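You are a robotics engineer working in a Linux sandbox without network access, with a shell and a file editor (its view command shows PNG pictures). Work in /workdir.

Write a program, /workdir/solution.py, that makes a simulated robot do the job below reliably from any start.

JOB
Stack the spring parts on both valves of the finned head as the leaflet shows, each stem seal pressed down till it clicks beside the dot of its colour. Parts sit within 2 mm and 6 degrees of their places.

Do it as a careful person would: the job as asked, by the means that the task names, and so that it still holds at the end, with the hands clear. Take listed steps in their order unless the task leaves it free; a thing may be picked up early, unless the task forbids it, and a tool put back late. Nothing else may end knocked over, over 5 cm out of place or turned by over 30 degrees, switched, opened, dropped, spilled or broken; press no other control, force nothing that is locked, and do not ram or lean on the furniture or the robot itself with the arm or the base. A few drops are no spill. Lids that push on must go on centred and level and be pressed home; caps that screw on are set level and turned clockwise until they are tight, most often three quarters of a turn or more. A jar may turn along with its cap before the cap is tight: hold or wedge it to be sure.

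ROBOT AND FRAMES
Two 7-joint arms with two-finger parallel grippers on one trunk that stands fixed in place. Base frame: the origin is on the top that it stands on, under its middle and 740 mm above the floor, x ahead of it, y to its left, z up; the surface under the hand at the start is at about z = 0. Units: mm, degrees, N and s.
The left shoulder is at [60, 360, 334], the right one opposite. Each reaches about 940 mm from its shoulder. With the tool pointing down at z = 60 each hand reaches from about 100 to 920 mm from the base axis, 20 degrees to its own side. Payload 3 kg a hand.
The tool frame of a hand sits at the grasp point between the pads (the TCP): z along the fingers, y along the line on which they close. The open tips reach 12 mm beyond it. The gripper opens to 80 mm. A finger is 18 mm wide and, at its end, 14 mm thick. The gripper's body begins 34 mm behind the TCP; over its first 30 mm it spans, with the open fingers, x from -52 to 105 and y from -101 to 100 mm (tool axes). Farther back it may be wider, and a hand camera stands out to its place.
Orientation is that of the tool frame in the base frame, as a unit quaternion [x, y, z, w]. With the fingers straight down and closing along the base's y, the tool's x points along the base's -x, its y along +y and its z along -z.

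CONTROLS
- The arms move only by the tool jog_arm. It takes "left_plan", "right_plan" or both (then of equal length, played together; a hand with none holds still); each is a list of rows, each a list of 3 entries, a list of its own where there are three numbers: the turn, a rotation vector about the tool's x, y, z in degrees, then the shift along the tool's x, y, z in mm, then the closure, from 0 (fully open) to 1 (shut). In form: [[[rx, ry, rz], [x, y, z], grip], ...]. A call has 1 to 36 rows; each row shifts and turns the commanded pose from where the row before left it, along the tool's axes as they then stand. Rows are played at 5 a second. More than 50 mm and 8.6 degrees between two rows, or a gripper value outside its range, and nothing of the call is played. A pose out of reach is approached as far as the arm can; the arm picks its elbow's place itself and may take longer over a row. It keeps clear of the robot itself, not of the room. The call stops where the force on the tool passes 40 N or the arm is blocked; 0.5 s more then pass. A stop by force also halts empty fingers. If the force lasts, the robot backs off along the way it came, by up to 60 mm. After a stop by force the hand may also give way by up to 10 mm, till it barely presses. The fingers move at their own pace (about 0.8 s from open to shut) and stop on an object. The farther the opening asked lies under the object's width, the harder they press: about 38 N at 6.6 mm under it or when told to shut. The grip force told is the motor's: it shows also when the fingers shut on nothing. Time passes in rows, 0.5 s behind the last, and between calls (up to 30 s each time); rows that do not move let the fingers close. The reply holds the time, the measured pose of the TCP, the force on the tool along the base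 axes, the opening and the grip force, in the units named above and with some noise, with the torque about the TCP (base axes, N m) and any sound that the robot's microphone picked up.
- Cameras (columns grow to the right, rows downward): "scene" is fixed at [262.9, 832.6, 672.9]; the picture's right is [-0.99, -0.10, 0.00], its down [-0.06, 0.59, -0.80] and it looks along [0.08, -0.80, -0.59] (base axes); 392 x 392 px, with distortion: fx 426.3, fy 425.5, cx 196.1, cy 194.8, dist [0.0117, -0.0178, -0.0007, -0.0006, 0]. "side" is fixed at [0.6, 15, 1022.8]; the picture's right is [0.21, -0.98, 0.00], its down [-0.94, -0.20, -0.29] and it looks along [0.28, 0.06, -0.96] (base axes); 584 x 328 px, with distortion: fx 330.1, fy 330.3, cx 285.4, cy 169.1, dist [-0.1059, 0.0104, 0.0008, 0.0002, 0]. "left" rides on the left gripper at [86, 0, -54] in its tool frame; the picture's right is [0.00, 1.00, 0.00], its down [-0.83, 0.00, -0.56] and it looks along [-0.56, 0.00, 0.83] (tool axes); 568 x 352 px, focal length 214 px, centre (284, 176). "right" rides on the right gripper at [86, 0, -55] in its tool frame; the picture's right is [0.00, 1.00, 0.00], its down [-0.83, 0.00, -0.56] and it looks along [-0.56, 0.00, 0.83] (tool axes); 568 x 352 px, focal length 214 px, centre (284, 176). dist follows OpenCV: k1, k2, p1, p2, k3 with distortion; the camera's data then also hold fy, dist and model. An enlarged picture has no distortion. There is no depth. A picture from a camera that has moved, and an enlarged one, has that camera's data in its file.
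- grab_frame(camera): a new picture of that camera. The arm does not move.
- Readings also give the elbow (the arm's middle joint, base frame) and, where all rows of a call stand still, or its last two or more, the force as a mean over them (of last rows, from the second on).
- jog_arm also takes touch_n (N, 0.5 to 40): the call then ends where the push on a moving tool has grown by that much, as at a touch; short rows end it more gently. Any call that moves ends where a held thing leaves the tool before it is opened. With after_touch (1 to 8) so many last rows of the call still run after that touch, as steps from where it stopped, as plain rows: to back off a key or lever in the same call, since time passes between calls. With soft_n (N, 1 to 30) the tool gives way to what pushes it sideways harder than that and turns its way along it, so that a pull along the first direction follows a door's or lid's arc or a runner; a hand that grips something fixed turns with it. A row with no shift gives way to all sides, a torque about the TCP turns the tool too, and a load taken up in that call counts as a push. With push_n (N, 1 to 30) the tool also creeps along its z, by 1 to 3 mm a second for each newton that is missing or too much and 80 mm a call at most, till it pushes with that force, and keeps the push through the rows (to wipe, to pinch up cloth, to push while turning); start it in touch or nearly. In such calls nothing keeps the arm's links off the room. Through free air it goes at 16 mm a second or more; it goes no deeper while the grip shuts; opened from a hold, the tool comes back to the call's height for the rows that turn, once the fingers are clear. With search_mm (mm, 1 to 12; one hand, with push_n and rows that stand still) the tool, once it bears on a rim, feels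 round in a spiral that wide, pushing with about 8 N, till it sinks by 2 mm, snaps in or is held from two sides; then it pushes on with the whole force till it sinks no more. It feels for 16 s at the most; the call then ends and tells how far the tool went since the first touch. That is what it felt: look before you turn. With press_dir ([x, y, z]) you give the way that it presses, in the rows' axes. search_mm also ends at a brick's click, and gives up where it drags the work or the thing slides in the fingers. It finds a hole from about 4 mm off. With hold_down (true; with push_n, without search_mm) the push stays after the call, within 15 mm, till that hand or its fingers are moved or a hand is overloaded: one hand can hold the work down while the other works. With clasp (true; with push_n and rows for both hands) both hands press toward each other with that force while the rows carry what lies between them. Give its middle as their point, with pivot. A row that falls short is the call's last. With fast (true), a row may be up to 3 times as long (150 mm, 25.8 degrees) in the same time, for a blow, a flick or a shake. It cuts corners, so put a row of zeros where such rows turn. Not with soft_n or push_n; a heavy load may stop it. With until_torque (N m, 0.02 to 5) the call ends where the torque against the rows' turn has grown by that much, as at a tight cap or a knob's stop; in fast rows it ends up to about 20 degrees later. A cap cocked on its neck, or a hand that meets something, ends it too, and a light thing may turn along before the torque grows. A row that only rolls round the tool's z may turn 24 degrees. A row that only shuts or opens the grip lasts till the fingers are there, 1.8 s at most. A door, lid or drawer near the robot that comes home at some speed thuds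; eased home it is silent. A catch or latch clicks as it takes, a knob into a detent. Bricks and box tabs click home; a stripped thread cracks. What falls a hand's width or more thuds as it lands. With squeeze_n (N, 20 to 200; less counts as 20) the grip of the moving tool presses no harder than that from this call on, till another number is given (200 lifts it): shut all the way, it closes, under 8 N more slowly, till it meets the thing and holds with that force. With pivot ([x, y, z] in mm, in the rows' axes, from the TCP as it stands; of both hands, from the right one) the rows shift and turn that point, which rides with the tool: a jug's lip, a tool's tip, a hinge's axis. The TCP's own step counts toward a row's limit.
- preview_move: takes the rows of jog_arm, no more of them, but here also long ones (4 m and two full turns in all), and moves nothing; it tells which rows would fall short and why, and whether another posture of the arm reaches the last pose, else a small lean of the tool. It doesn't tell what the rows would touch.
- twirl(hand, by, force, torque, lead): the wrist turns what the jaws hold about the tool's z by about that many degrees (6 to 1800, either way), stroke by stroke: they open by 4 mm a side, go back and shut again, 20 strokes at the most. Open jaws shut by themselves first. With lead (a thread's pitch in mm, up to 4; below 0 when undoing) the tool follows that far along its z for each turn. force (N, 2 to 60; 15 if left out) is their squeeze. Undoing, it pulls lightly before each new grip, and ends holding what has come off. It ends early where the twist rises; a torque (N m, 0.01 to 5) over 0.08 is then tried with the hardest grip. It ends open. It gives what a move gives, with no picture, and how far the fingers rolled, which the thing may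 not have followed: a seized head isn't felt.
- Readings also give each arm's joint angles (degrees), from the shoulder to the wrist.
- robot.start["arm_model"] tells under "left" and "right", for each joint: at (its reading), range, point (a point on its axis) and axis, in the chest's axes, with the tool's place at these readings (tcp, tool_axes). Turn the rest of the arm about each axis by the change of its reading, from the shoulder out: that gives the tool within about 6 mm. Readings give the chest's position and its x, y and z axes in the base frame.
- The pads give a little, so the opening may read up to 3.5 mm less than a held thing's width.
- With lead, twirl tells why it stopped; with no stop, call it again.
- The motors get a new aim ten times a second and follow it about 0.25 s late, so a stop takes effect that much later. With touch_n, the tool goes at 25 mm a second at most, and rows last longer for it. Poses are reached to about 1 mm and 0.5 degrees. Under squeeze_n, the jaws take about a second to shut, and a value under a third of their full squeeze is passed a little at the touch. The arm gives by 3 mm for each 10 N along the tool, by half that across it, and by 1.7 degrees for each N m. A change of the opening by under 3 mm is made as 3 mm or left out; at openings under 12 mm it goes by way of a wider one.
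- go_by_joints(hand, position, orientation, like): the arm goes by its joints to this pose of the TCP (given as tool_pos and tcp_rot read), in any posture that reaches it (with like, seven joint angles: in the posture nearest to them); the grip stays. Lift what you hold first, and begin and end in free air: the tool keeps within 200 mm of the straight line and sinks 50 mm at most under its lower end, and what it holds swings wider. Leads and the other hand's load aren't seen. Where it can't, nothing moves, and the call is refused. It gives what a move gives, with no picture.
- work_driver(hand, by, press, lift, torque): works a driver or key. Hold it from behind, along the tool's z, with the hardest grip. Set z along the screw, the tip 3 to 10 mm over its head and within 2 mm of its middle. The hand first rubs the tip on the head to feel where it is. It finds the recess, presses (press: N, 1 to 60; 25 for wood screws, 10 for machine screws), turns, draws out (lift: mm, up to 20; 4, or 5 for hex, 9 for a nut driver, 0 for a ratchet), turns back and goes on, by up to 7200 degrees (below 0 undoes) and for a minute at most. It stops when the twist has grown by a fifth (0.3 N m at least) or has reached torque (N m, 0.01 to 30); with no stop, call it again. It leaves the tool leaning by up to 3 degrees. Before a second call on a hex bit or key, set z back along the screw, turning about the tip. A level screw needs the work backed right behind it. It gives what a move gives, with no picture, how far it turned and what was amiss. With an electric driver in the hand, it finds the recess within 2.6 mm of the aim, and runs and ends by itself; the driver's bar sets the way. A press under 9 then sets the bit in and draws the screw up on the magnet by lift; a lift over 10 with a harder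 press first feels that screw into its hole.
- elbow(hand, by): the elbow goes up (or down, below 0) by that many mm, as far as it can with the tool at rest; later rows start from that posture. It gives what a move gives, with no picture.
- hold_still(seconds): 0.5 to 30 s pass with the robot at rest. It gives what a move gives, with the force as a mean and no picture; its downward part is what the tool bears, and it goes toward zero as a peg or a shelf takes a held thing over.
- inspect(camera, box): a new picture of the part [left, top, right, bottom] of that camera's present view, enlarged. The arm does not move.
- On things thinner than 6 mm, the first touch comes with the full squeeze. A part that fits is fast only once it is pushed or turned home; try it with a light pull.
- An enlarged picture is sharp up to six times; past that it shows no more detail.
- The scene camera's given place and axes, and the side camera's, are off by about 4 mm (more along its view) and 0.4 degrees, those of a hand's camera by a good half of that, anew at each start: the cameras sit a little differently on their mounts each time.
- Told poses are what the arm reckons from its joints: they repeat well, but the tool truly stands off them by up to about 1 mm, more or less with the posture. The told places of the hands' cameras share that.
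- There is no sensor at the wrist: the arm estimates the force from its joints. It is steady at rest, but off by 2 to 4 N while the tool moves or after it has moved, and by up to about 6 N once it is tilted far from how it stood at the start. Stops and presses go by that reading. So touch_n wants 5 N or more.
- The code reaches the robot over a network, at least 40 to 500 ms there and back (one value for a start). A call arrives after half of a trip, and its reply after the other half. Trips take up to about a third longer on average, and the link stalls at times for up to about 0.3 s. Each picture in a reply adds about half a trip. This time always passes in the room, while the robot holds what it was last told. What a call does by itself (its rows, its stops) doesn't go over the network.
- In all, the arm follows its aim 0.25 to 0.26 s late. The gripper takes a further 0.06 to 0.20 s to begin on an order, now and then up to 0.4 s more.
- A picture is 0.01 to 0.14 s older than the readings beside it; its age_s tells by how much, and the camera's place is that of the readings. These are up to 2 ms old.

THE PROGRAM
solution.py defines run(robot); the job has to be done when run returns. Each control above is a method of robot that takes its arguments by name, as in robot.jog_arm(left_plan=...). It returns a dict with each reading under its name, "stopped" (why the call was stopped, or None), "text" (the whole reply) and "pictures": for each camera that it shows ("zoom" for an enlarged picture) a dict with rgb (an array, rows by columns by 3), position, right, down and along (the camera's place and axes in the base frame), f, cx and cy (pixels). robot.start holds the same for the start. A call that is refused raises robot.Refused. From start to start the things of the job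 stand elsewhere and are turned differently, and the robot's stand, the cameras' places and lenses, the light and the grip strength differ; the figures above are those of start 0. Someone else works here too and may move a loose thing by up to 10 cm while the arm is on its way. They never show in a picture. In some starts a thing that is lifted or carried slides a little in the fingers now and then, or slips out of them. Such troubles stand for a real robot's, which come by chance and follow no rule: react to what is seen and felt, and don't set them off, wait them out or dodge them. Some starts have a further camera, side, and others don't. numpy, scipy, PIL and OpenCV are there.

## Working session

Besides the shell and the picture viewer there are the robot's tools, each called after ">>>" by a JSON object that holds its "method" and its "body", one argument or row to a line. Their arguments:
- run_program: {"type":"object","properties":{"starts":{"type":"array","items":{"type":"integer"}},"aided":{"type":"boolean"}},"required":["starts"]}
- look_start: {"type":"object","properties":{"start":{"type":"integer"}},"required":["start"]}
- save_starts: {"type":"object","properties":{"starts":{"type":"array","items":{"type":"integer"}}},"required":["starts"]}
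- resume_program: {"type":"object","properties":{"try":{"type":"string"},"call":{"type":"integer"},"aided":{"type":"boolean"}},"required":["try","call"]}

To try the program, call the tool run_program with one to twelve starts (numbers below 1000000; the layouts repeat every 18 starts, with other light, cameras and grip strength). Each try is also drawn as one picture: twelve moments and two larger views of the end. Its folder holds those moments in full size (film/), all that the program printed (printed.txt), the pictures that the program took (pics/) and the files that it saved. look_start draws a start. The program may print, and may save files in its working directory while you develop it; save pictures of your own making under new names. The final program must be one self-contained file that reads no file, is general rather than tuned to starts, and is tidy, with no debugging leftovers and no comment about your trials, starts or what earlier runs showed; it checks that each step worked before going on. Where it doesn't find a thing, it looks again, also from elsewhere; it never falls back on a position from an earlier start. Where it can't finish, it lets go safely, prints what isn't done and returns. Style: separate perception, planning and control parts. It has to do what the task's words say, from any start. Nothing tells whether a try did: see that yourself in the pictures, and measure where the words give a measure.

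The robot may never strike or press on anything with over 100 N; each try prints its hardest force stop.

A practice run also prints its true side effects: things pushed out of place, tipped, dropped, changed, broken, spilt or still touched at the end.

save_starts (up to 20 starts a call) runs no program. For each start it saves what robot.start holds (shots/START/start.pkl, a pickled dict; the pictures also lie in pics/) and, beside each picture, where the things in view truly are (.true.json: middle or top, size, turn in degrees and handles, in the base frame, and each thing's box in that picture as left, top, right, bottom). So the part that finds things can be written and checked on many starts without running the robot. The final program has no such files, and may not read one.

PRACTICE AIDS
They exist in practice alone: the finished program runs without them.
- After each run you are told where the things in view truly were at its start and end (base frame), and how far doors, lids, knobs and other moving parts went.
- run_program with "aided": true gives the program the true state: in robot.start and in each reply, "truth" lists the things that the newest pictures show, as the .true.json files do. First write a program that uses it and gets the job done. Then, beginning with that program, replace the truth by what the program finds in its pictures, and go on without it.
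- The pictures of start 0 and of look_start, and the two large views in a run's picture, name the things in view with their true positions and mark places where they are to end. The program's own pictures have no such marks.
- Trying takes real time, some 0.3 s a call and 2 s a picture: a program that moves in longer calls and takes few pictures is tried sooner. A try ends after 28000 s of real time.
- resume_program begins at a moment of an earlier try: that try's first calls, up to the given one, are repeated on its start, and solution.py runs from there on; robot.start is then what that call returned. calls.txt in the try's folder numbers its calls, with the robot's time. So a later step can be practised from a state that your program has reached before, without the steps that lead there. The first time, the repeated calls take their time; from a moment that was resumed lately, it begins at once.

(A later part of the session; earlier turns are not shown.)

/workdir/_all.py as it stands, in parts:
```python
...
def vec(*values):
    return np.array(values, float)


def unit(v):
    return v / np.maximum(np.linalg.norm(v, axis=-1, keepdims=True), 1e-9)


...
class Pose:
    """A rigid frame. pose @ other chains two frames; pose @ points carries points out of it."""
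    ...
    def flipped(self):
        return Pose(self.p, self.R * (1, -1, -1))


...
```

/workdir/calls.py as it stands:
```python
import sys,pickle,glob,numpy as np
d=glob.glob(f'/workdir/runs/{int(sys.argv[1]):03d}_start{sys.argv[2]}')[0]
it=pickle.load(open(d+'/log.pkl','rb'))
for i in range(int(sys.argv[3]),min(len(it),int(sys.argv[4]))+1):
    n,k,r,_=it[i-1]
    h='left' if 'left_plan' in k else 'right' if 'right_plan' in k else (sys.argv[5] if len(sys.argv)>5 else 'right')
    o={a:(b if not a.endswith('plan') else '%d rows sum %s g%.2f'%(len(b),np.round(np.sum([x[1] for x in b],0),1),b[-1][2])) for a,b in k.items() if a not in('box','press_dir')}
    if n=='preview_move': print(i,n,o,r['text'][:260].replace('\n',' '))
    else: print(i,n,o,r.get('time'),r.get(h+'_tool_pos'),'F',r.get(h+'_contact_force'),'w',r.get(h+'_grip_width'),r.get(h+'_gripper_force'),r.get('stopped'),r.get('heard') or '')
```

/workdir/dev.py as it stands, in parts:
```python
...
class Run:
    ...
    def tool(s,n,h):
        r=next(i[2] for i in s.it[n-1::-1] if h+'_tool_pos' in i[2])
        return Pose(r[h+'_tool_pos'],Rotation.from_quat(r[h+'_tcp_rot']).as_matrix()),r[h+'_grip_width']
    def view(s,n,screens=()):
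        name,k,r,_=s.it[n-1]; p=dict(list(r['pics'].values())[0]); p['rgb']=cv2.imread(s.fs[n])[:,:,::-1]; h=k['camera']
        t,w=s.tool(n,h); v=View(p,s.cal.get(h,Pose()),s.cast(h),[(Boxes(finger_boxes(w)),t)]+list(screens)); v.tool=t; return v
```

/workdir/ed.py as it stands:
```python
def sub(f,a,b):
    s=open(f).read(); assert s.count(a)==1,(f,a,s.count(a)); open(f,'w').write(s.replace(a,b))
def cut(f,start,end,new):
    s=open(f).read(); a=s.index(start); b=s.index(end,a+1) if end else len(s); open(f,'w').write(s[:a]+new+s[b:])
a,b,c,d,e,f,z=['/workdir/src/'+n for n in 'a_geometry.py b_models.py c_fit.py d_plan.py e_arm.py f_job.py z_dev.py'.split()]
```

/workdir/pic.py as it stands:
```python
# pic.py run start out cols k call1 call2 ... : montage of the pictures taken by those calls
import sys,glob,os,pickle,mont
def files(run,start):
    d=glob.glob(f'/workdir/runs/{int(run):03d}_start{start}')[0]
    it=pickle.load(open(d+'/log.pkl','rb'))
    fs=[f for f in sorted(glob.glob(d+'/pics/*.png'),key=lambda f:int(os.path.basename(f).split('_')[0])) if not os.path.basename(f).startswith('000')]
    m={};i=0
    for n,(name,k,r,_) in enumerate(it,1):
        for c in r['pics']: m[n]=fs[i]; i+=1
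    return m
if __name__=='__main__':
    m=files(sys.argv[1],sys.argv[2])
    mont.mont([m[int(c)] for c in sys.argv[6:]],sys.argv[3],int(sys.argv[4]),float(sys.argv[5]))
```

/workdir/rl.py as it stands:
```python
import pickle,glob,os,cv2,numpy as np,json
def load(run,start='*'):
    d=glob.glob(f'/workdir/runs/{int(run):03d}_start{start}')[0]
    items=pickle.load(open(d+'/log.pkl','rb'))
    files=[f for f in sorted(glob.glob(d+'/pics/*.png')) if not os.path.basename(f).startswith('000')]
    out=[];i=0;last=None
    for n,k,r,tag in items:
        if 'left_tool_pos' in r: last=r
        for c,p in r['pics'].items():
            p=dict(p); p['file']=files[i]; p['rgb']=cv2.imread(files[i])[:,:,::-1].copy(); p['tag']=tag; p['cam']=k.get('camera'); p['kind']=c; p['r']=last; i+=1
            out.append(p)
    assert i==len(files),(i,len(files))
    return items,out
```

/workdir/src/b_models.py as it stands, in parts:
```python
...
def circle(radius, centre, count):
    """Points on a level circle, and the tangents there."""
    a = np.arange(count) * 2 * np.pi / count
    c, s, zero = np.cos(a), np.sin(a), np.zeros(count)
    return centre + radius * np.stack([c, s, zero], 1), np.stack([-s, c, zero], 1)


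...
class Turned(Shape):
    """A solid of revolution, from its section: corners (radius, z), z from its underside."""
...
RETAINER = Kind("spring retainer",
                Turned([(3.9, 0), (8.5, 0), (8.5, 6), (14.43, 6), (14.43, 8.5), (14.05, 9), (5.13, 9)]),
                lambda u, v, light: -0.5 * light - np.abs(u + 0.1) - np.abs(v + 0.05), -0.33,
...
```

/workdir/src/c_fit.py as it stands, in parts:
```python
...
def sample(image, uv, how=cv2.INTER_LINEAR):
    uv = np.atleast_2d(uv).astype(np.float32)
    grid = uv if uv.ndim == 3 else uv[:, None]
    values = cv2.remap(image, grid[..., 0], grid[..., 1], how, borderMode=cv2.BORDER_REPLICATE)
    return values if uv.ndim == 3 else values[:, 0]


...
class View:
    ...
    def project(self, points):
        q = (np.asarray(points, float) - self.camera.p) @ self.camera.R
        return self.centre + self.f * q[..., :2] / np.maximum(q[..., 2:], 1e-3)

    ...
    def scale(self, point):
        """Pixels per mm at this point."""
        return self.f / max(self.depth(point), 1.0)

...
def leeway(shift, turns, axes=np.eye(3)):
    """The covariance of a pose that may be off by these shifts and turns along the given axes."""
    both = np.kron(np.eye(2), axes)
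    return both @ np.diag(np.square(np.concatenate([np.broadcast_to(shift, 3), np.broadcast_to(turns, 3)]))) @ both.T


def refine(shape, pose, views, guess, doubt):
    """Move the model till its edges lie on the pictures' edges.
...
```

```bash
cd /workdir; for s in 2 5 11; do echo == $s; awk '/^STEP spring retainer/{on=1} on' runs/033_start$s/trace.txt | grep -v -E "tray s|head OK|previews|survey" | sed 's/  */ /g; s/spring //; s/stem //' | cut -c1-120; done
```

```text
== 2
STEP retainer red #310 t [419.9]
 grasp #330 right [329.03 263.89 25.5 ] yaw -30 tilt 0 open 12 inhand [ 0. 0. 10.] slant 0 bite 2.5
 #331 fit retainer OK s 0.76 t 0.13 [328.95 264.95 15.66] lean 0.4 px 7.6
 shut #336 27.8 32.2
 INJECTED DROP #339 1 15 [328.9 264.8 114.93]
!! MISHAP #341 the retainer slipped out of the fingers
 examine retainer [329.03 263.89 15.5 ] #352
 #360 PIN retainer OK s 0.64 t 0.33 [328.98 265.32 15.81] lean 0.0 px 4.7
 grasp #364 right [328.98 265.32 25.81] yaw 0 tilt 0 open 12 inhand [ 0. 0. 10.] slant 0 bite 2.5
 #365 fit retainer OK s 0.76 t 0.12 [329.23 265.87 15.78] lean 0.1 px 7.5
 shut #371 27.8 32.1
 INJECTED DROP #374 1 15 [328.9 265.7 116.22]
!! MISHAP #376 the retainer slipped out of the fingers
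 examine retainer [328.98 265.32 15.81] #387
 #395 PIN retainer OK s 0.63 t 0.34 [328.52 265.39 15.69] lean 0.1 px 4.7
 grasp #399 right [328.52 265.39 25.69] yaw 30 tilt 0 open 12 inhand [ 0. 0. 10.] slant 0 bite 2.5
 #400 fit retainer OK s 0.76 t 0.18 [328.56 265.65 15.64] lean 0.0 px 7.6
 shut #405 27.9 32.0
 carry yaw -30 w 27.9 inhand [ 0.05 0. 10.16]
 #411 held s 0.74 [0.07 0.44 9.86] tilt [ 0.98 -0.37] kept [0.07 0.44 9.86]
 #415 right {'touch_n': 14} [288.9, -13.9, 113.3] F [0.6, 1.2, 0.6] w 27.9 32.2 
 #420 fit retainer OK s 0.73 t 0.20 [288.52 -13.98 99.03] lean 0.4 px 6.7
STEP retainer green #420 t [583.2]
 grasp #424 right [273.1 263.96 25.5 ] yaw -30 tilt 0 open 12 inhand [ 0. 0. 10.] slant 0 bite 2.5
 #425 fit retainer OK s 0.79 t 0.11 [272.8 265.17 15.62] lean 0.3 px 7.6
 shut #430 28.1 32.0
 #433 right {} [297.0, 174.3, 132.6] F [0.4, 0.8, -0.1] w 41.1 0.0 thud 
 INJECTED DROP #433 3 14 [278.67 242.47 131.6 ]
!! MISHAP #435 the retainer slipped out of the fingers
 examine retainer [273.1 263.96 15.5 ] #446
 #454 PIN retainer no s 0.15 t -0.21 [247.81 290.45 1.77] lean 43.6 px 4.1
 examine retainer [306. 238. 15.5] #454
 #462 PIN retainer OK s 0.57 t 0.37 [307.45 243.84 4.45] lean 0.2 px 4.4
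 grasp #466 right [307.45 243.84 18. ] yaw 0 tilt 0 open 12 inhand [ 0. 0. 13.55] slant 0 bite 2.5
 #467 fit retainer OK s 0.56 t 0.29 [307.33 243.91 4.48] lean 0.1 px 7.6
 shut #472 27.6 32.1
 carry yaw -30 w 27.6 inhand [-0.08 0. 13.12]
 #478 held s 0.42 [ 0.11 0.24 14.39] tilt [0.67 0.28] kept [ 0.11 0.24 14.39]
 #482 right {'touch_n': 14} [340.5, 13.7, 117.6] F [0.6, 2.0, 1.0] w 27.6 31.7 
 #487 fit retainer OK s 0.54 t 0.18 [339.63 14.13 99.16] lean 0.9 px 6.7
END real 728 s cpu 82 s #491
== 5
STEP retainer red #389 t [655.8]
 grasp #393 right [328.64 264.96 25.5 ] yaw 195 tilt 0 open 12 inhand [ 0. 0. 10.] slant 0 bite 2.5
 #394 fit retainer OK s 0.69 t 0.39 [328.5 264.25 15.68] lean 0.1 px 7.7
 shut #399 27.4 41.1
 INJECTED DROP #402 1 13 [328.1 264.6 114.37]
!! MISHAP #404 the retainer slipped out of the fingers
 #413 head no s 0.22 [293.81 -2.7 57.99] 100.20 px 2.7
 examine retainer [328.64 264.96 15.5 ] #416
 #424 PIN retainer OK s 0.59 t 0.33 [328.12 263.56 15.27] lean 1.2 px 4.7
 grasp #428 right [328.12 263.56 25.27] yaw 165 tilt 0 open 12 inhand [ 0. 0. 10.] slant 0 bite 2.5
 #429 fit retainer OK s 0.71 t 0.34 [328. 263.31 15.6 ] lean 0.4 px 7.7
 shut #434 27.4 40.6
 #437 right {} [318.0, 169.5, 132.5] F [-1.5, 3.3, -1.8] w 41.2 0.0 thud 
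 INJECTED DROP #437 3 13 [325.52 240.06 131.9 ]
!! MISHAP #439 the retainer slipped out of the fingers
 #448 head no s 0.20 [294.51 -5.15 58.01] 99.80 px 2.7
 examine retainer [328.12 263.56 15.27] #451
 #459 PIN retainer no s 0.13 t -0.08 [307.8 254.88 -0.63] lean 106.7 px 4.5
 examine retainer [322. 232. 15.5] #459
 #467 PIN retainer OK s 0.58 t 0.36 [323.93 237.77 9.18] lean 1.2 px 4.5
 grasp #471 right [323.93 237.77 19.18] yaw 120 tilt 0 open 12 inhand [ 0. 0. 10.] slant 0 bite 2.5
 #472 fit retainer OK s 0.64 t 0.36 [323.97 237.98 9.45] lean 0.6 px 7.7
 shut #477 28.1 41.0
 carry yaw 195 w 28.1 inhand [ 0.14 -0. 10.05]
 #483 held s 0.73 [ 0.17 -0.28 9.58] tilt [-0.76 0.06] kept [ 0.17 -0.28 9.58]
 #487 right {'touch_n': 14} [301.9, 28.5, 113.4] F [-2.5, 2.9, -0.7] w 28.1 41.7 
 #492 fit retainer OK s 0.78 t 0.37 [302.29 29.11 98.82] lean 0.2 px 6.8
STEP retainer green #492 t [838.9]
 grasp #496 right [272.53 264.82 25.5 ] yaw 195 tilt 0 open 12 inhand [ 0. 0. 10.] slant 0 bite 2.5
 #497 fit retainer OK s 0.70 t 0.35 [272.21 263.45 15.76] lean 0.3 px 7.7
 shut #502 27.4 41.0
 #505 right {} [292.2, 142.6, 132.0] F [-1.8, 2.8, 0.6] w 41.2 0.0 thud 
 INJECTED DROP #505 4 15 [280.53 215.27 132.27]
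!! MISHAP #507 the retainer slipped out of the fingers
 examine retainer [272.53 264.82 15.5 ] #518
 #526 PIN retainer no s 0.20 t -0.21 [286.71 259.71 58.37] lean 56.0 px 5.9
 examine retainer [298. 228. 15.5] #526
 #534 PIN retainer OK s 0.53 t 0.37 [308.37 232.39 4.81] lean 0.7 px 4.5
 grasp #538 right [308.37 232.39 18. ] yaw 180 tilt 0 open 12 inhand [ 0. 0. 13.19] slant 0 bite 2.5
 #539 fit retainer OK s 0.57 t 0.30 [308.75 232.5 4.8 ] lean 0.1 px 7.7
 shut #544 27.4 41.3
 carry yaw 195 w 27.4 inhand [-0.23 -0. 13. ]
 #550 held s 0.37 [-0.18 -0.07 13.26] tilt [ 0.01 -0.01] kept [-0.23 -0. 13. ]
 #554 right {'touch_n': 14} [319.1, -26.6, 117.3] F [-0.4, 1.6, -0.5] w 27.4 41.4 
 #559 fit retainer OK s 0.61 t 0.37 [319.06 -26.83 99.66] lean 0.1 px 6.9
END real 892 s cpu 106 s #562
== 11
STEP retainer red #351 t [553.5]
 grasp #370 right [321.71 266.81 25.5 ] yaw 120 tilt 0 open 12 inhand [ 0. 0. 10.] slant 0 bite 2.5
 #371 fit retainer OK s 0.71 t 0.32 [321.34 265.22 15.76] lean 0.4 px 7.7
 shut #376 27.8 43.9
 #379 right {} [332.8, 150.9, 133.3] F [-1.6, -0.2, -1.5] w 40.8 0.1 thud 
 INJECTED DROP #379 4 15 [326.2 219.41 131.3 ]
!! MISHAP #381 the retainer slipped out of the fingers
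 examine retainer [321.71 266.81 15.5 ] #392
 #400 PIN retainer no s 0.17 t -0.22 [332.25 262.68 53.61] lean 67.3 px 5.8
 examine retainer [326. 224. 15.5] #400
 #408 PIN retainer OK s 0.67 t 0.31 [326.22 224.76 11.17] lean 19.0 px 4.6
 grasp #412 right [327.72 228.37 23.77] yaw 46 tilt 17 open 12 inhand [ 0. 0. 13.19] slant 2 bite 2.5
 #413 fit retainer OK s 0.78 t 0.09 [326.2 224.39 11.37] lean 18.8 px 7.7
 shut #419 27.0 43.9
 INJECTED DROP #422 3 16 [330.02 208.57 140.32]
!! MISHAP #424 the retainer slipped out of the fingers
 examine retainer [326.22 224.76 11.17] #435
 #443 PIN retainer no s 0.11 t -0.25 [324.3 221.94 2.88] lean 55.1 px 4.6
 examine retainer [356. 154. 15.5] #443
 #451 PIN retainer OK s 0.44 t 0.37 [360.07 155.81 13.14] lean 140.1 px 4.6
 grasp #455 right [364.26 155.68 19.84] yaw -0 tilt 32 open 12 inhand [0. 0. 7.9] slant 172 bite 2.5
 #456 fit retainer OK s 0.45 t 0.39 [359.71 155.66 13.21] lean 139.7 px 7.6
 shut #461 27.6 44.1
 HANDOVER #462 inhand [-0.66 -0. 8.31] slant 172 bite 2.5
 #469 fit retainer OK s 0.76 t 0.11 [340.37 -1.35 258.36] lean 88.9 px 8.3
 shut #474 27.8 44.0
 handed #477 inhand [-0.44 -0. 9.85] slant 1 bite 2.5
 carry yaw -210 w 27.8 inhand [-0.44 -0. 9.85]
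 #482 held s 0.80 [-0.04 -0.24 9.72] tilt [-1.27 0.68] kept [-0.04 -0.24 9.72]
 #486 left {'touch_n': 14} [350.6, -9.5, 112.9] F [-0.2, 0.7, 1.0] w 27.8 43.8 
 #491 fit retainer OK s 0.81 t 0.08 [350.97 -9.46 99.02] lean 0.5 px 6.7
STEP retainer green #491 t [810.1]
 grasp #509 right [265.54 268.25 25.5 ] yaw 120 tilt 0 open 12 inhand [ 0. 0. 10.] slant 0 bite 2.5
 #510 fit retainer OK s 0.69 t 0.33 [265.04 267. 15.77] lean 0.5 px 7.7
 shut #515 27.6 44.0
 INJECTED DROP #518 15 16 [301.31 -38.88 134.01]
!! MISHAP #520 the retainer slipped out of the fingers
 examine retainer [265.54 268.25 15.5 ] #531
 #539 PIN retainer no s 0.15 t -0.24 [241.35 292.48 2.34] lean 42.3 px 4.2
 examine retainer [292.59 -8.96 62.5 ] #539
 #547 PIN retainer OK s 0.54 t 0.30 [292.81 -11.46 56.92] lean 0.6 px 4.7
 grasp #551 right [288.81 -4.53 71. ] yaw 120 tilt 0 open 12 inhand [ 8. 0. 14.08] slant 0 bite 2.0
 #552 fit retainer OK s 0.60 t -0.07 [292.68 -11.17 56.92] lean 0.1 px 7.7
 shut #558 26.8 43.9
 carry yaw 120 w 26.8 inhand [ 7.95 -0. 14.84]
 #564 held s 0.48 [ 7.33 -0.29 14.78] tilt [-0.04 0.42] kept [ 7.33 -0.29 14.78]
 #568 right {'touch_n': 14} [297.8, -33.4, 118.6] F [-1.1, -0.4, 0.2] w 26.8 44.0 
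 #573 fit retainer OK s 0.59 t 0.24 [300.87 -40.23 99.43] lean 0.7 px 6.8
END real 942 s cpu 118 s #577
```

```bash
cd /workdir; cat dev.py | head -80; for s in "2 462 467 478 487" "5 534 539 550 559" "11 547 552 564 573"; do set -- $s; python - <<EOF
import pic
m=pic.files(33,$1); print([k for k in m if $2-8<=k<=$2])
EOF
done
```

```text
import glob,os
_src=''.join(open(f).read() for f in sorted(glob.glob('/workdir/src/[a-y]_*.py')))
exec(compile(_src,'/workdir/_all.py','exec'))
open('/workdir/_all.py','w').write(_src)
import rl,mont
np.set_printoptions(suppress=True,precision=2,linewidth=200)
def corr(m): return Pose(m[:3],turn(m[3:6]))
def overlay(view,items,k=1,crop=None):
    im=cv2.resize(view.rgb[:,:,::-1].clip(0,255).astype(np.uint8),None,fx=k,fy=k,interpolation=cv2.INTER_CUBIC)
    for shape,pose in items:
        _,uv,_=visible_edges(shape,pose,view)
        for u in uv: cv2.circle(im,tuple(np.rint(((u+.5)*k-.5)*16).astype(int)),12,(255,0,255),-1,cv2.LINE_AA,4)
    if crop is not None:
        c=(view.project(items[0][1].p)*k).astype(int); r=int(crop*view.f/view.depth(items[0][1].p)*k)
        im=cv2.copyMakeBorder(im,r,r,r,r,0)[c[1]:c[1]+2*r,c[0]:c[0]+2*r]
        im=cv2.resize(im,(400,400),interpolation=cv2.INTER_AREA)
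    return im
import json
def layout(s):
    th={}
    for f in glob.glob(f'/workdir/shots/{s%18}/pics/*.true.json'):
        for t in json.load(open(f))['things']: th[(t['name'],tuple(t['centre']))]=t
    return list(th.values())
import pickle, pic
class Run:
    def __init__(s,run,start):
        s.d=glob.glob(f'/workdir/runs/{int(run):03d}_start{start}')[0]; s.it=pickle.load(open(s.d+'/log.pkl','rb')); s.fs=pic.files(run,start)
        s.fits=pickle.load(open(s.d+'/fits.pkl','rb'))
        s.cal={}; arm=None
        for l in open(s.d+'/trace.txt'):
            if l.startswith(' survey'): arm=l.split()[1]
            if 'calibration' in l:
                x=[float(t) for t in l.replace('[',' ').replace(']',' ').split()[1:7]]; s.cal[arm]=corr(np.array(x))
    def cast(s,h):
        f=glob.glob(s.d+f'/pics/000_{h}.png') or glob.glob(f"/workdir/shots/{s.d.split('start')[1]}/pics/000_{h}.png")
        r,g,b=np.log(cv2.imread(f[0])[:,:,::-1].astype(np.float32)+12).transpose(2,0,1)
        c=np.dstack([r-g,g-b]); return np.median(np.concatenate([c[296:305,x-4:x+5].reshape(-1,2) for x in (114,453)]),0)
    def tool(s,n,h):
        r=next(i[2] for i in s.it[n-1::-1] if h+'_tool_pos' in i[2])
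        return Pose(r[h+'_tool_pos'],Rotation.from_quat(r[h+'_tcp_rot']).as_matrix()),r[h+'_grip_width']
    def view(s,n,screens=()):
        name,k,r,_=s.it[n-1]; p=dict(list(r['pics'].values())[0]); p['rgb']=cv2.imread(s.fs[n])[:,:,::-1]; h=k['camera']
        t,w=s.tool(n,h); v=View(p,s.cal.get(h,Pose()),s.cast(h),[(Boxes(finger_boxes(w)),t)]+list(screens)); v.tool=t; return v
[454, 458, 462]
[526, 530, 534]
[539, 543, 547]
```

```bash
cd /workdir; cat > t_inv.py <<'EOF'
from dev import *
rows=[]
for s,calls in ((2,(458,462,467,478,487,411,420)),(5,(530,534,539,550,559,483,492)),(11,(543,547,552,564,573,482,491))):
    R=Run(33,s); row=[]
    for n in calls:
        v=R.view(n)
        f=[f for f in R.fits if f[0] in (n,n+4) and 'retainer' in f[1]]
        p=f[0][2] if f else v.tool@vec(0,0,12)
        c=v.project(p).astype(int); r=int(21*v.scale(p))
        im=cv2.copyMakeBorder(v.rgb[:,:,::-1].astype(np.uint8),r,r,r,r,0)[c[1]:c[1]+2*r,c[0]:c[0]+2*r]
        im=(255*(im/255.)**0.6).astype(np.uint8)
        row.append(cv2.resize(im,(230,230),interpolation=cv2.INTER_AREA))
    rows.append(np.hstack(row))
cv2.imwrite('v/a.png',np.vstack(rows))
EOF
python t_inv.py
```

```text
(no output)
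```

View /workdir/v/a.png

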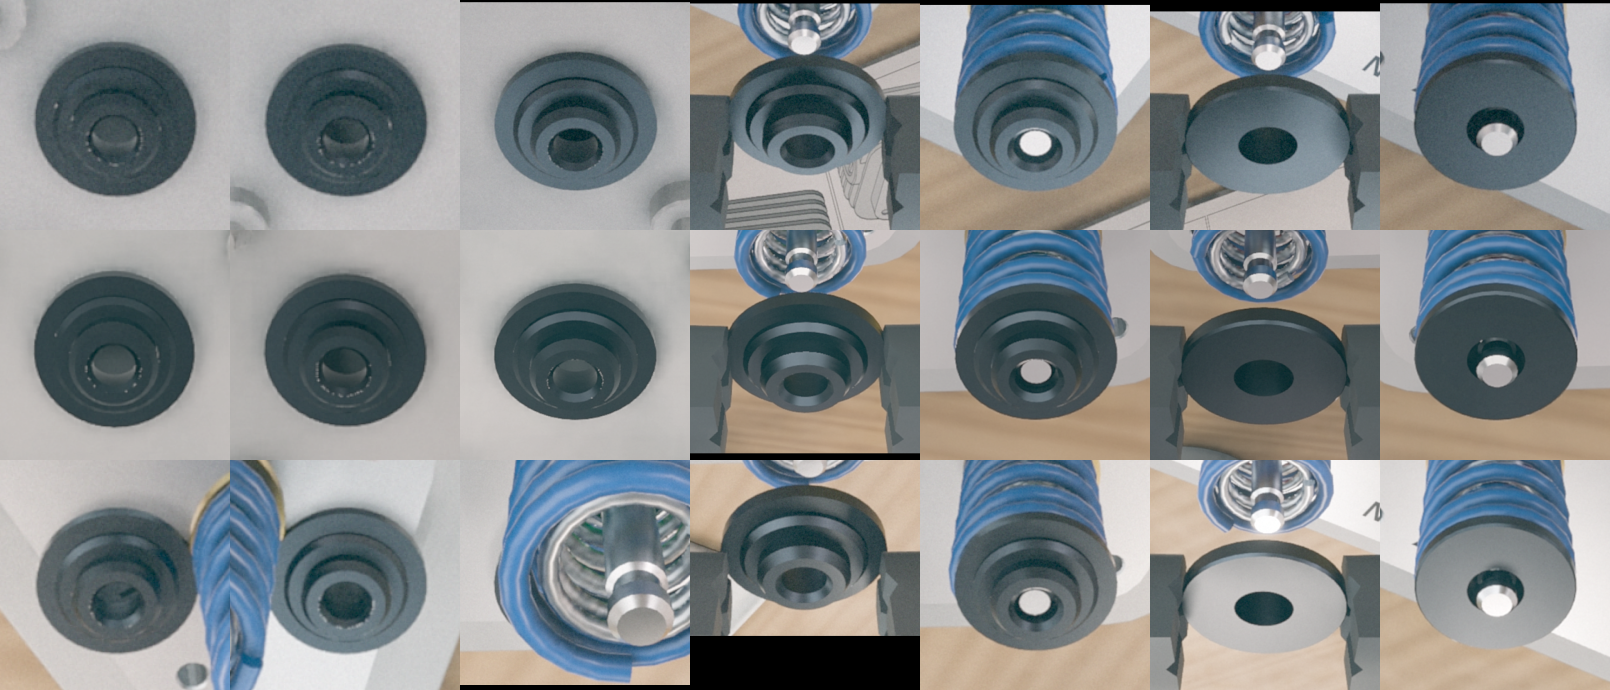

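```bash
cd /workdir; cat > t_sec.py <<'EOF'
from dev import *
import pickle
data=[]
for s,calls in ((2,(458,462,467,478,487)),(5,(530,534,539,550,559)),(11,(543,547,564,573))):
    R=Run(33,s)
    for n in calls:
        v=R.view(n)
        f=[f for f in R.fits if f[0] in (n,n+4) and 'retainer' in f[1]]
        if f: pose=Pose(f[0][2],f[0][3])
        else: pose=v.tool@Pose({2:(0.11,0.24,14.39),5:(-.18,-.07,13.26),11:(7.33,-.29,14.78)}[s]); pose=Pose(pose.p)
        # inverted with the same flange
        pose=Pose(pose.p+6*Z).flipped()
        data.append((v,pose))
# refine with flange only
fl=Turned([(3.9,0),(3.95,0),(3.95,6),(14.43,6),(14.43,8.5),(14.05,9),(5.13,9)])
data=[(v,refine(fl,p,[v],p,leeway((1,1,0.4),0.5))) for v,p in data]
rs=np.arange(3,15.2,0.1); zs=np.arange(-1.5,9.6,0.1)
M=np.zeros((len(zs),len(rs)))
for v,p in data:
    g=cv2.GaussianBlur(np.log(v.rgb.mean(2)+8),(0,0),0.8); gx,gy=cv2.Sobel(g,cv2.CV_32F,1,0),cv2.Sobel(g,cv2.CV_32F,0,1)
    G=np.dstack([gx,gy])
    for i,z in enumerate(zs):
        for j,r in enumerate(rs):
            pts,t=circle(r,(z-4.5)*Z,48); P=p@pts; uv=v.project(P); al=unit(v.project(P+0.1*t@p.R.T)-uv); nn=al[:,::-1]*(1,-1)
            M[i,j]+=np.minimum(np.abs(np.sum(sample(G,uv)*nn,1)),0.5).mean()
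im=cv2.applyColorMap((255*M/M.max()).astype(np.uint8),cv2.COLORMAP_JET); im=cv2.resize(im,None,fx=7,fy=7,interpolation=cv2.INTER_NEAREST)
cv2.imwrite('v/a.png',im)
pk=(M==cv2.dilate(M,np.ones((5,5))))&(M>0.35*M.max())
for i,j in zip(*np.nonzero(pk)): print('r %.1f z %.1f  %.2f'%(rs[j],zs[i],M[i,j]/M.max()))
EOF
python t_sec.py
```

```text
r 9.2 z -1.5  0.41
r 9.8 z -1.3  0.44
r 12.5 z -1.2  0.37
r 3.1 z -0.9  0.51
r 10.9 z -0.7  0.43
r 10.2 z -0.5  0.42
r 4.7 z 0.0  1.00
r 8.8 z 0.0  0.50
r 6.7 z 0.1  0.80
r 12.6 z 0.1  0.40
r 10.0 z 0.8  0.42
r 11.2 z 0.9  0.45
r 3.8 z 1.0  0.94
r 11.7 z 1.2  0.45
r 8.0 z 1.5  0.81
r 5.8 z 1.6  0.49
r 10.7 z 1.6  0.47
r 9.2 z 1.8  0.49
r 11.0 z 1.9  0.47
r 7.7 z 2.1  0.76
r 12.5 z 2.6  0.51
r 3.2 z 2.7  0.72
r 4.9 z 2.7  0.55
r 12.2 z 3.2  0.52
r 12.6 z 3.5  0.52
r 11.6 z 3.7  0.43
r 4.1 z 3.8  0.55
r 5.0 z 3.9  0.52
r 8.0 z 3.9  0.74
r 10.0 z 4.0  0.76
r 3.6 z 4.2  0.55
r 6.3 z 4.3  0.55
r 4.5 z 4.6  0.55
r 6.7 z 4.6  0.55
r 3.2 z 4.7  0.54
r 4.0 z 4.8  0.53
r 11.1 z 4.8  0.80
r 9.5 z 5.1  0.52
r 3.4 z 5.3  0.55
r 7.4 z 5.3  0.65
r 9.3 z 5.4  0.52
r 5.0 z 5.6  0.54
r 7.3 z 5.6  0.65
r 5.3 z 5.7  0.55
r 5.8 z 5.8  0.54
r 11.2 z 5.8  0.72
r 3.7 z 6.1  0.54
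r 14.4 z 6.1  0.99
r 7.2 z 6.3  0.64
r 8.1 z 6.5  0.52
r 6.9 z 6.8  0.63
r 8.2 z 6.8  0.52
r 4.2 z 7.1  0.54
r 6.4 z 7.3  0.65
r 3.0 z 7.4  0.38
r 14.8 z 7.6  0.80
r 8.3 z 7.7  0.54
r 3.6 z 7.8  0.41
r 7.7 z 8.0  0.55
r 9.7 z 8.4  0.62
r 3.0 z 8.7  0.40
r 4.9 z 8.7  0.59
r 6.9 z 8.7  0.58
r 11.6 z 8.7  0.36
r 14.3 z 8.9  0.70
r 8.5 z 9.1  0.59
r 5.3 z 9.2  0.58
r 6.0 z 9.2  0.56
r 6.3 z 9.4  0.57
r 3.0 z 9.5  0.42
r 3.4 z 9.5  0.43
r 9.1 z 9.5  0.59
r 12.8 z 9.5  0.42
```

View /workdir/v/a.png

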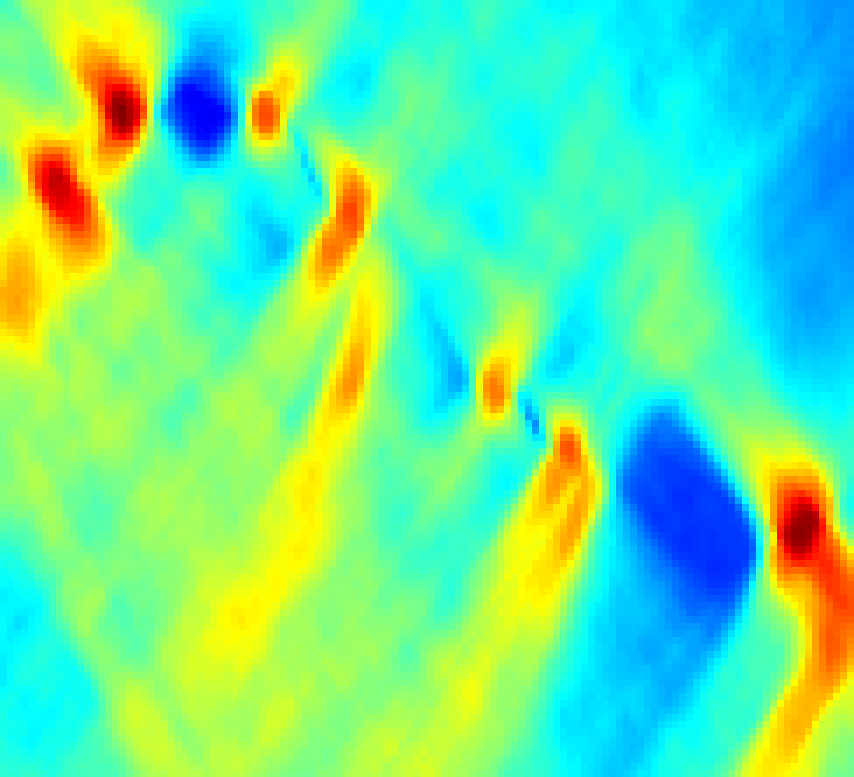

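```bash
cd /workdir; cat dd.py; cat > /tmp/e.py <<'EOF'
from ed import *
sub(b,"Turned([(3.9, 0), (8.5, 0), (8.5, 6), (14.43, 6), (14.43, 8.5), (14.05, 9), (5.13, 9)]),",
"""Turned([(3.8, 1), (4.7, 0), (6.7, 0), (8, 1.3), (8, 4), (10, 4), (11.1, 4.8), (11.1, 6),
                        (14.43, 6), (14.43, 8.5), (14.05, 9), (5.13, 9)]),""")
EOF
python /tmp/e.py; echo; awk '/^STEP spring retainer/{on=1} on' runs/033_start16/trace.txt | grep -v -E "tray s|previews" | sed 's/  */ /g; s/spring //; s/stem //' | cut -c1-130 | head -90 | tail -62
```

```text
from dev import *
K={k.name:k for k,_ in STEPS}
def samples(runs=(20,)):
    out=[]
    for run in runs:
        for d in sorted(glob.glob(f'/workdir/runs/{run:03d}_start*'),key=lambda d:int(d.split('start')[1])):
            st=int(d.split('start')[1]); R=Run(run,st)
            for r in pickle.load(open(d+'/drops.pkl','rb')):
                R.cal[r['arm']]=Pose(*r['corr']); r['R']=R; r['st']=st; r['k']=K[r['kind']]; out.append(r)
    return out
if __name__=='__main__':
    S=samples(); ims=[]
    for i,r in enumerate(S):
        t=r['truth']; print(i,r['st'],r['kind'],t and (t['centre'],t['tilt'],t['yaw']),len(r['near']))
        if r['near']:
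            v=r['R'].view(r['near'][0]); im=v.rgb[:,108:460,::-1].astype(np.uint8).copy(); im=cv2.resize(im,(200,200),interpolation=cv2.INTER_AREA)
            cv2.putText(im,'%d t%s'%(i,t['tilt']),(3,16),0,.55,(255,0,255),2); ims.append(im)
    while len(ims)%10: ims.append(ims[0]*0)
    cv2.imwrite('v/a.png',np.vstack([np.hstack(ims[i:i+10]) for i in range(0,len(ims),10)]))

 survey right #436
 #441 head OK s 0.87 [335.25 -37.8 57.97] -169.55 px 2.7
 examine retainer [313.75 266.02 15.5 ] #443
 #451 PIN retainer no s 0.13 t -0.25 [313.44 267.43 7.5 ] lean 159.8 px 4.5
 examine retainer [310. 222. 15.5] #451
 #459 PIN retainer OK s 0.56 t 0.33 [313.01 228.2 9.52] lean 179.6 px 4.4
 grasp #463 right [313.01 228.2 18. ] yaw -30 tilt 0 open 12 inhand [-0. 0. 8.48] slant 180 bite 2.2
 #464 fit retainer OK s 0.53 t 0.14 [312.73 228. 9.63] lean 179.8 px 7.4
 shut #469 27.4 30.1
 HANDOVER #470 inhand [-0.25 -0. 8.77] slant 180 bite 2.0
 #477 fit retainer OK s 0.71 t 0.22 [340.87 0.01 259.84] lean 90.7 px 8.5
 shut #482 27.4 30.3
 handed #485 inhand [-0.63 -0. 9.89] slant 1 bite 2.5
 #487 left {} [355.5, -17.1, 247.3] F [-1.5, 1.6, 0.1] w 41.4 0.1 thud 
 INJECTED DROP #487 9 18 [358.23 -22.35 243.72]
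!! MISHAP #489 the retainer slipped out of the fingers
 survey left #494
!! MISHAP #509 the head can't be found
 survey right #518
 #525 head OK s 0.85 [335.11 -38.37 57.97] -169.52 px 2.6
 examine retainer [313.01 228.2 9.52] #527
 examine retainer [ 277.39 -107.11 62.5 ] #580
 #582 right {} [291.8, -117.8, 179.2] F [1.0, -1.0, 0.0] w 37.4 0.0 the force on the tool passed its limit at 49 N (the readings
!! MISHAP #582 the right hand was stopped on its way
 survey left #591
!! MISHAP #606 the head can't be found
 survey right #615
 #622 head OK s 0.87 [335.05 -38.5 57.98] -169.54 px 2.5
 examine retainer [313.01 228.2 9.52] #624
 examine retainer [464. 210. 15.5] #675
 examine retainer [ 277.22 -107.22 62.5 ] #694
 #696 right {} [289.4, -115.7, 167.6] F [0.0, -0.4, 0.9] w 37.4 0.1 the force on the tool passed its limit at 47 N (the readings
!! MISHAP #696 the right hand was stopped on its way
 survey left #705
!! MISHAP #720 the head can't be found
 survey right #729
 #736 head OK s 0.85 [335.15 -38.47 57.97] -169.50 px 2.5
 examine retainer [313.01 228.2 9.52] #738
 examine retainer [598. 426. 15.5] #787
 examine retainer [422. 218. 15.5] #790
 examine retainer [ 279.13 -107.13 62.5 ] #829
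 #839 PIN retainer no s 0.39 t 0.17 [ 310.47 -105.89 49.25] lean 66.5 px 4.4
 examine retainer [306.64 -43.76 104.97] #839
 #853 right {} [278.5, -105.4, 190.3] F [-1.5, -1.3, 0.2] w 37.4 0.0 the force on the tool passed its limit at 41 N (the readings
!! MISHAP #853 the right hand was stopped on its way
 survey left #861
!! MISHAP #876 the head can't be found
 survey right #885
 #892 head OK s 0.88 [335. -38.74 57.96] -169.49 px 2.5
 examine retainer [313.01 228.2 9.52] #894
 examine retainer [440. 238. 15.5] #943
 examine retainer [ 277.2 -106.99 62.5 ] #971
 #979 PIN retainer no s 0.14 t -0.06 [ 284.29 -110.33 70.64] lean 152.0 px 4.9
 examine retainer [306.49 -44.03 104.96] #979
 #981 right {} [300.4, -73.4, 172.5] F [-0.4, -1.5, -1.2] w 37.4 0.1 the force on the tool passed its limit at 44 N (the readings
!! MISHAP #981 the right hand was stopped on its way
 #983 right {} [294.6, -80.6, 189.3] F [0.5, -1.4, -1.5] w 37.4 0.0 the force on the tool passed its limit at 46 N (the readings
 survey left #990
!! MISHAP #1005 the head can't be found
 survey right #1014
 #1021 head OK s 0.87 [334.78 -38.51 57.97] -169.55 px 2.5
 examine retainer [313.01 228.2 9.52] #1023
```

```bash
cd /workdir; python calls.py 33 16 489 512 left | cut -c1-200; python calls.py 33 16 521 583 | grep -v "every row is in reach" | cut -c1-250 | tail -32; python - <<'EOF'
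import pic
m=pic.files(33,16); print([k for k in m if 489<=k<=585])
EOF
```

```text
489 jog_arm {'left_plan': '2 rows sum [0. 0. 0.] g0.38'} 640.7 [355.5, -17.1, 247.2] F [-1.5, 1.5, 0.1] w 49.3 0.0 None 
490 preview_move {'left_plan': '5 rows sum [  39.7  -53.1 -105.2] g0.38'} left hand would fall short: row 1, 2, 3, 4, 5 (row 1: joint 5, 6 at its end (1 is at the shoulder); short by 26.0 mm and 16.0 
491 preview_move {'left_plan': '10 rows sum [  89.6  -60.3 -124.9] g0.38'} left hand would fall short: row 4, 5, 6, 7, 8, 9, 10 (row 4: joint 1, 6 at its end (1 is at the shoulder); short by 1.0 mm an
492 preview_move {'left_plan': '8 rows sum [  -8.6  -79.5 -112.7] g0.38'} left hand would fall short: row 1, 2, 3, 4, 5, 6, 7, 8 (row 1: joint 5, 6 at its end (1 is at the shoulder); short by 39.0 mm 
493 jog_arm {'left_plan': '3 rows sum [-41.5 -12.4 -82. ] g0.38'} 641.8 [355.6, -17.3, 248.2] F [-0.8, 1.3, 0.3] w 49.3 0.0 None 
494 hold_still {'seconds': 0.6} 643.0 [355.6, -17.3, 248.2] F [-0.9, 1.6, 0.1] w 49.3 0.0 None 
495 preview_move {'left_plan': '5 rows sum [  40.   -52.8 -104.4] g0.38'} left hand would fall short: row 1, 2, 3, 4, 5 (row 1: joint 5, 6 at its end (1 is at the shoulder); short by 26.0 mm and 16.0 
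496 preview_move {'left_plan': '10 rows sum [  90.2  -60.3 -124.2] g0.38'} left hand would fall short: row 4, 5, 6, 7, 8, 9, 10 (row 4: joint 1, 6 at its end (1 is at the shoulder); short by 1.0 mm an
497 preview_move {'left_plan': '8 rows sum [  -8.   -79.4 -112. ] g0.38'} left hand would fall short: row 1, 2, 3, 4, 5, 6, 7, 8 (row 1: joint 5, 6 at its end (1 is at the shoulder); short by 38.0 mm 
498 preview_move {'left_plan': '5 rows sum [ 141.5   73.1 -115.9] g0.38'} left hand would fall short: row 1, 2, 3, 4, 5 (row 1: joint 5, 6 at its end (1 is at the shoulder); short by 41.0 mm and 16.0 
499 preview_move {'left_plan': '11 rows sum [ 70.8 109.7 -87.9] g0.38'} left hand would fall short: row 4, 5, 6, 7, 8, 9, 10, 11 (row 4: joint 1, 6 at its end (1 is at the shoulder); short by 1.0 mm a
500 preview_move {'left_plan': '10 rows sum [-27.4  90.6 -75.6] g0.38'} left hand would fall short: row 1, 2, 3, 4, 5, 6, 7, 8, 9, 10 (row 1: joint 5, 6 at its end (1 is at the shoulder); short by 38.
501 preview_move {'left_plan': '5 rows sum [ -64.3 -149.8  -19.3] g0.38'} left hand would fall short: row 1, 2, 3, 4, 5 (row 1: joint 5, 6 at its end (1 is at the shoulder); short by 35.0 mm and 16.0 
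502 preview_move {'left_plan': '11 rows sum [  70.8 -230.3  -87.9] g0.38'} left hand would fall short: row 4, 5, 6, 7, 8, 9, 10, 11 (row 4: joint 1, 6 at its end (1 is at the shoulder); short by 1.0 m
503 preview_move {'left_plan': '10 rows sum [ -27.4 -249.4  -75.6] g0.38'} left hand would fall short: row 1, 2, 3, 4, 5, 6, 7, 8, 9, 10 (row 1: joint 5, 6 at its end (1 is at the shoulder); short by 
504 preview_move {'left_plan': '5 rows sum [-16.   12.1 -74.7] g0.38'} left hand would fall short: row 1, 2, 3, 4, 5 (row 1: joint 5, 6 at its end (1 is at the shoulder); short by 16.0 mm and 16.0 deg
505 preview_move {'left_plan': '10 rows sum [  -6.9  -60.3 -107.2] g0.38'} left hand would fall short: row 4, 5, 6, 7, 8, 9, 10 (row 4: joint 1, 6 at its end (1 is at the shoulder); short by 1.0 mm an
506 preview_move {'left_plan': '9 rows sum [-105.   -79.4  -95. ] g0.38'} left hand would fall short: row 1, 2, 3, 4, 5, 6, 7, 8, 9 (row 1: joint 5, 6 at its end (1 is at the shoulder); short by 38.0 
507 preview_move {'left_plan': '5 rows sum [ 72.8 -70.  -63.1] g0.38'} left hand would fall short: row 1, 2, 3, 4, 5 (row 1: joint 5, 6 at its end (1 is at the shoulder); short by 25.0 mm and 16.0 deg
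508 preview_move {'left_plan': '9 rows sum [119.3 -60.3 -75.8] g0.38'} left hand would fall short: row 4, 5, 6, 7, 8, 9 (row 4: joint 1, 6 at its end (1 is at the shoulder); short by 1.0 mm and 8.0 de
509 preview_move {'left_plan': '8 rows sum [ 21.1 -79.4 -63.5] g0.38'} left hand would fall short: row 1, 2, 3, 4, 5, 6, 7, 8 (row 1: joint 5, 6 at its end (1 is at the shoulder); short by 38.0 mm and
510 preview_move {'left_plan': '5 rows sum [  40.   -52.8 -104.4] g0.38'} left hand would fall short: row 1, 2, 3, 4, 5 (row 1: joint 5, 6 at its end (1 is at the shoulder); short by 26.0 mm and 16.0 
511 preview_move {'left_plan': '10 rows sum [  90.2  -60.3 -124.2] g0.38'} left hand would fall short: row 4, 5, 6, 7, 8, 9, 10 (row 4: joint 1, 6 at its end (1 is at the shoulder); short by 1.0 mm an
512 preview_move {'left_plan': '8 rows sum [  -8.   -79.4 -112. ] g0.38'} left hand would fall short: row 1, 2, 3, 4, 5, 6, 7, 8 (row 1: joint 5, 6 at its end (1 is at the shoulder); short by 38.0 mm 
551 preview_move {'right_plan': '13 rows sum [-151.1   60.5  185. ] g0.54'} right hand would fall short: row 3, 4, 5, 6, 7, 8, 9, 10, 11, 12, 13 (row 3: the arm would meet the other arm; short by 43.0 mm and 0.0 degrees; another posture of the arm re
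552 preview_move {'right_plan': '13 rows sum [-114.6   60.3  189.6] g0.54'} right hand would fall short: row 2, 3, 4, 5, 6, 7, 8, 9, 10, 11, 12, 13 (row 2: the arm would meet the other arm; short by 16.0 mm and 0.0 degrees; another posture of the arm
553 preview_move {'right_plan': '7 rows sum [-204.   304.9  190.3] g0.54'} right hand would fall short: row 3, 4, 5, 6, 7 (row 3: the arm would meet the other arm; short by 66.0 mm and 13.0 degrees; another posture of the arm reaches the last pose)
554 preview_move {'right_plan': '13 rows sum [-241.3  212.2  185. ] g0.54'} right hand would fall short: row 3, 4, 5, 6, 7, 8, 9, 10, 11, 12, 13 (row 3: the arm would meet the other arm; short by 43.0 mm and 0.0 degrees; another posture of the arm re
555 preview_move {'right_plan': '13 rows sum [-204.7  212.   189.6] g0.54'} right hand would fall short: row 2, 3, 4, 5, 6, 7, 8, 9, 10, 11, 12, 13 (row 2: the arm would meet the other arm; short by 16.0 mm and 0.0 degrees; another posture of the arm
556 preview_move {'right_plan': '7 rows sum [-135.4  422.3  187.1] g0.54'} right hand would fall short: row 2, 3, 4, 5, 6, 7 (row 2: the arm would meet the other arm; short by 28.0 mm and 3.0 degrees; no clear posture reaches the last pose from here;
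557 preview_move {'right_plan': '8 rows sum [-40.1 473.2 179.7] g0.54'} right hand would fall short: row 2, 3, 4, 5, 6, 7, 8 (row 2: the arm would meet the other arm; short by 25.0 mm and 1.0 degrees; another posture of the arm reaches the last pose)
558 preview_move {'right_plan': '10 rows sum [-46.1 473.4 185. ] g0.54'} right hand would fall short: row 3, 4, 5, 6, 7, 8, 9, 10 (row 3: the arm would meet the other arm; short by 43.0 mm and 0.0 degrees; another posture of the arm reaches the last 
559 preview_move {'right_plan': '10 rows sum [ -9.6 473.2 189.6] g0.54'} right hand would fall short: row 2, 3, 4, 5, 6, 7, 8, 9, 10 (row 2: the arm would meet the other arm; short by 16.0 mm and 0.0 degrees; another posture of the arm reaches the la
560 preview_move {'right_plan': '8 rows sum [ 29.3 461.3 174.5] g0.54'} right hand would fall short: row 2, 3, 4, 5, 6, 7, 8 (row 2: the arm would meet the other arm; short by 26.0 mm and 2.0 degrees; another posture of the arm reaches the last pose)
561 preview_move {'right_plan': '11 rows sum [ 72.4 459.3 185. ] g0.54'} right hand would fall short: row 3, 4, 5, 6, 7, 8, 9, 10, 11 (row 3: the arm would meet the other arm; short by 43.0 mm and 0.0 degrees; another posture of the arm reaches the l
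562 preview_move {'right_plan': '11 rows sum [109.  459.1 189.6] g0.54'} right hand would fall short: row 2, 3, 4, 5, 6, 7, 8, 9, 10, 11 (row 2: the arm would meet the other arm; short by 16.0 mm and 0.0 degrees; another posture of the arm reaches th
563 preview_move {'right_plan': '9 rows sum [-183.9  -51.4  174.8] g0.54'} right hand would fall short: row 3, 4, 5, 6, 7, 8, 9 (row 3: the arm would meet the other arm; short by 23.0 mm and 13.0 degrees; no clear posture reaches the last pose from h
564 preview_move {'right_plan': '8 rows sum [-311.8   35.8  179.7] g0.54'} right hand would fall short: row 2, 3, 4, 5, 6, 7, 8 (row 2: the arm would meet the other arm; short by 25.0 mm and 9.0 degrees; another posture of the arm reaches the last po
565 preview_move {'right_plan': '17 rows sum [  19.9 -133.   185. ] g0.54'} right hand would fall short: row 3, 4, 5, 6, 7, 8, 9, 10, 11, 12, 13, 14, 15, 16, 17 (row 3: the arm would meet the other arm; short by 43.0 mm and 0.0 degrees; another postu
566 preview_move {'right_plan': '17 rows sum [  56.5 -133.2  189.6] g0.54'} right hand would fall short: row 2, 3, 4, 5, 6, 7, 8, 9, 10, 11, 12, 13, 14, 15, 16, 17 (row 2: the arm would meet the other arm; short by 16.0 mm and 0.0 degrees; another po
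567 preview_move {'right_plan': '8 rows sum [-348.5  124.1  172.4] g0.54'} right hand would fall short: row 2, 3, 4, 5, 6, 7, 8 (row 2: the arm would meet the other arm; short by 26.0 mm and 7.0 degrees; another posture of the arm reaches the last po
568 preview_move {'right_plan': '15 rows sum [-151.1  -89.5  185. ] g0.54'} right hand would fall short: row 3, 4, 5, 6, 7, 8, 9, 10, 11, 12, 13, 14, 15 (row 3: the arm would meet the other arm; short by 43.0 mm and 0.0 degrees; another posture of th
569 preview_move {'right_plan': '15 rows sum [-114.6  -89.7  189.6] g0.54'} right hand would fall short: row 2, 3, 4, 5, 6, 7, 8, 9, 10, 11, 12, 13, 14, 15 (row 2: the arm would meet the other arm; short by 16.0 mm and 0.0 degrees; another posture of
570 preview_move {'right_plan': '7 rows sum [-307.9  220.6  169.1] g0.54'} right hand would fall short: row 2, 3, 4, 5, 6, 7 (row 2: the arm would meet the other arm; short by 29.0 mm and 6.0 degrees; another posture of the arm reaches the last pose)
571 preview_move {'right_plan': '13 rows sum [-241.3   62.2  185. ] g0.54'} right hand would fall short: row 3, 4, 5, 6, 7, 8, 9, 10, 11, 12, 13 (row 3: the arm would meet the other arm; short by 43.0 mm and 0.0 degrees; another posture of the arm re
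572 preview_move {'right_plan': '13 rows sum [-204.7   62.   189.6] g0.54'} right hand would fall short: row 2, 3, 4, 5, 6, 7, 8, 9, 10, 11, 12, 13 (row 2: the arm would meet the other arm; short by 16.0 mm and 0.0 degrees; another posture of the arm
573 preview_move {'right_plan': '6 rows sum [-194.9  292.1  172. ] g0.54'} right hand would fall short: row 2, 3, 4, 5, 6 (row 2: the arm would meet the other arm; short by 30.0 mm and 4.0 degrees; no clear posture reaches the last pose from here; it
574 preview_move {'right_plan': '6 rows sum [-40.5 323.2 179.7] g0.54'} right hand would fall short: row 2, 3, 4, 5, 6 (row 2: the arm would meet the other arm; short by 14.0 mm and 1.0 degrees; another posture of the arm reaches the last pose)
575 preview_move {'right_plan': '8 rows sum [-46.1 323.4 185. ] g0.54'} right hand would fall short: row 3, 4, 5, 6, 7, 8 (row 3: the arm would meet the other arm; short by 43.0 mm and 0.0 degrees; another posture of the arm reaches the last pose)
576 preview_move {'right_plan': '8 rows sum [ -9.6 323.2 189.6] g0.54'} right hand would fall short: row 2, 3, 4, 5, 6, 7, 8 (row 2: the arm would meet the other arm; short by 16.0 mm and 0.0 degrees; another posture of the arm reaches the last pose)
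577 preview_move {'right_plan': '6 rows sum [ 67.5 320.7 185.1] g0.54'} right hand would fall short: row 2, 3, 4, 5, 6 (row 2: the arm would meet the other arm; short by 8.0 mm and 1.0 degrees; another posture of the arm reaches the last pose)
578 preview_move {'right_plan': '9 rows sum [ 72.4 309.3 185. ] g0.54'} right hand would fall short: row 3, 4, 5, 6, 7, 8, 9 (row 3: the arm would meet the other arm; short by 43.0 mm and 0.0 degrees; another posture of the arm reaches the last pose)
579 preview_move {'right_plan': '9 rows sum [109.  309.1 189.6] g0.54'} right hand would fall short: row 2, 3, 4, 5, 6, 7, 8, 9 (row 2: the arm would meet the other arm; short by 16.0 mm and 0.0 degrees; another posture of the arm reaches the last po
580 preview_move {'right_plan': '9 rows sum [-255.8  -16.2  184.9] g0.54'} right hand would fall short: row 3, 4, 5, 6, 7, 8, 9 (row 3: the arm would meet the other arm; short by 58.0 mm and 25.0 degrees; no clear posture reaches the last pose from h
582 jog_arm {'right_plan': '25 rows sum [-48.6   3.6 168. ] g0.54'} 668.7 [291.8, -117.8, 179.2] F [1.0, -1.0, 0.0] w 37.4 0.0 stopped in row 24 (right hand): the force on the tool passed its limit at 49 N (the readings are from after the stop) (hand
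583 preview_move {'right_plan': '7 rows sum [ -86.4   22.1 -172.3] g0.54'} right hand would fall short: row 4, 5, 6, 7 (row 4: the arm would meet the other arm; short by 15.0 mm and 11.0 degrees; no clear posture reaches the last pose from here; it d
[524, 525, 526, 527]
```

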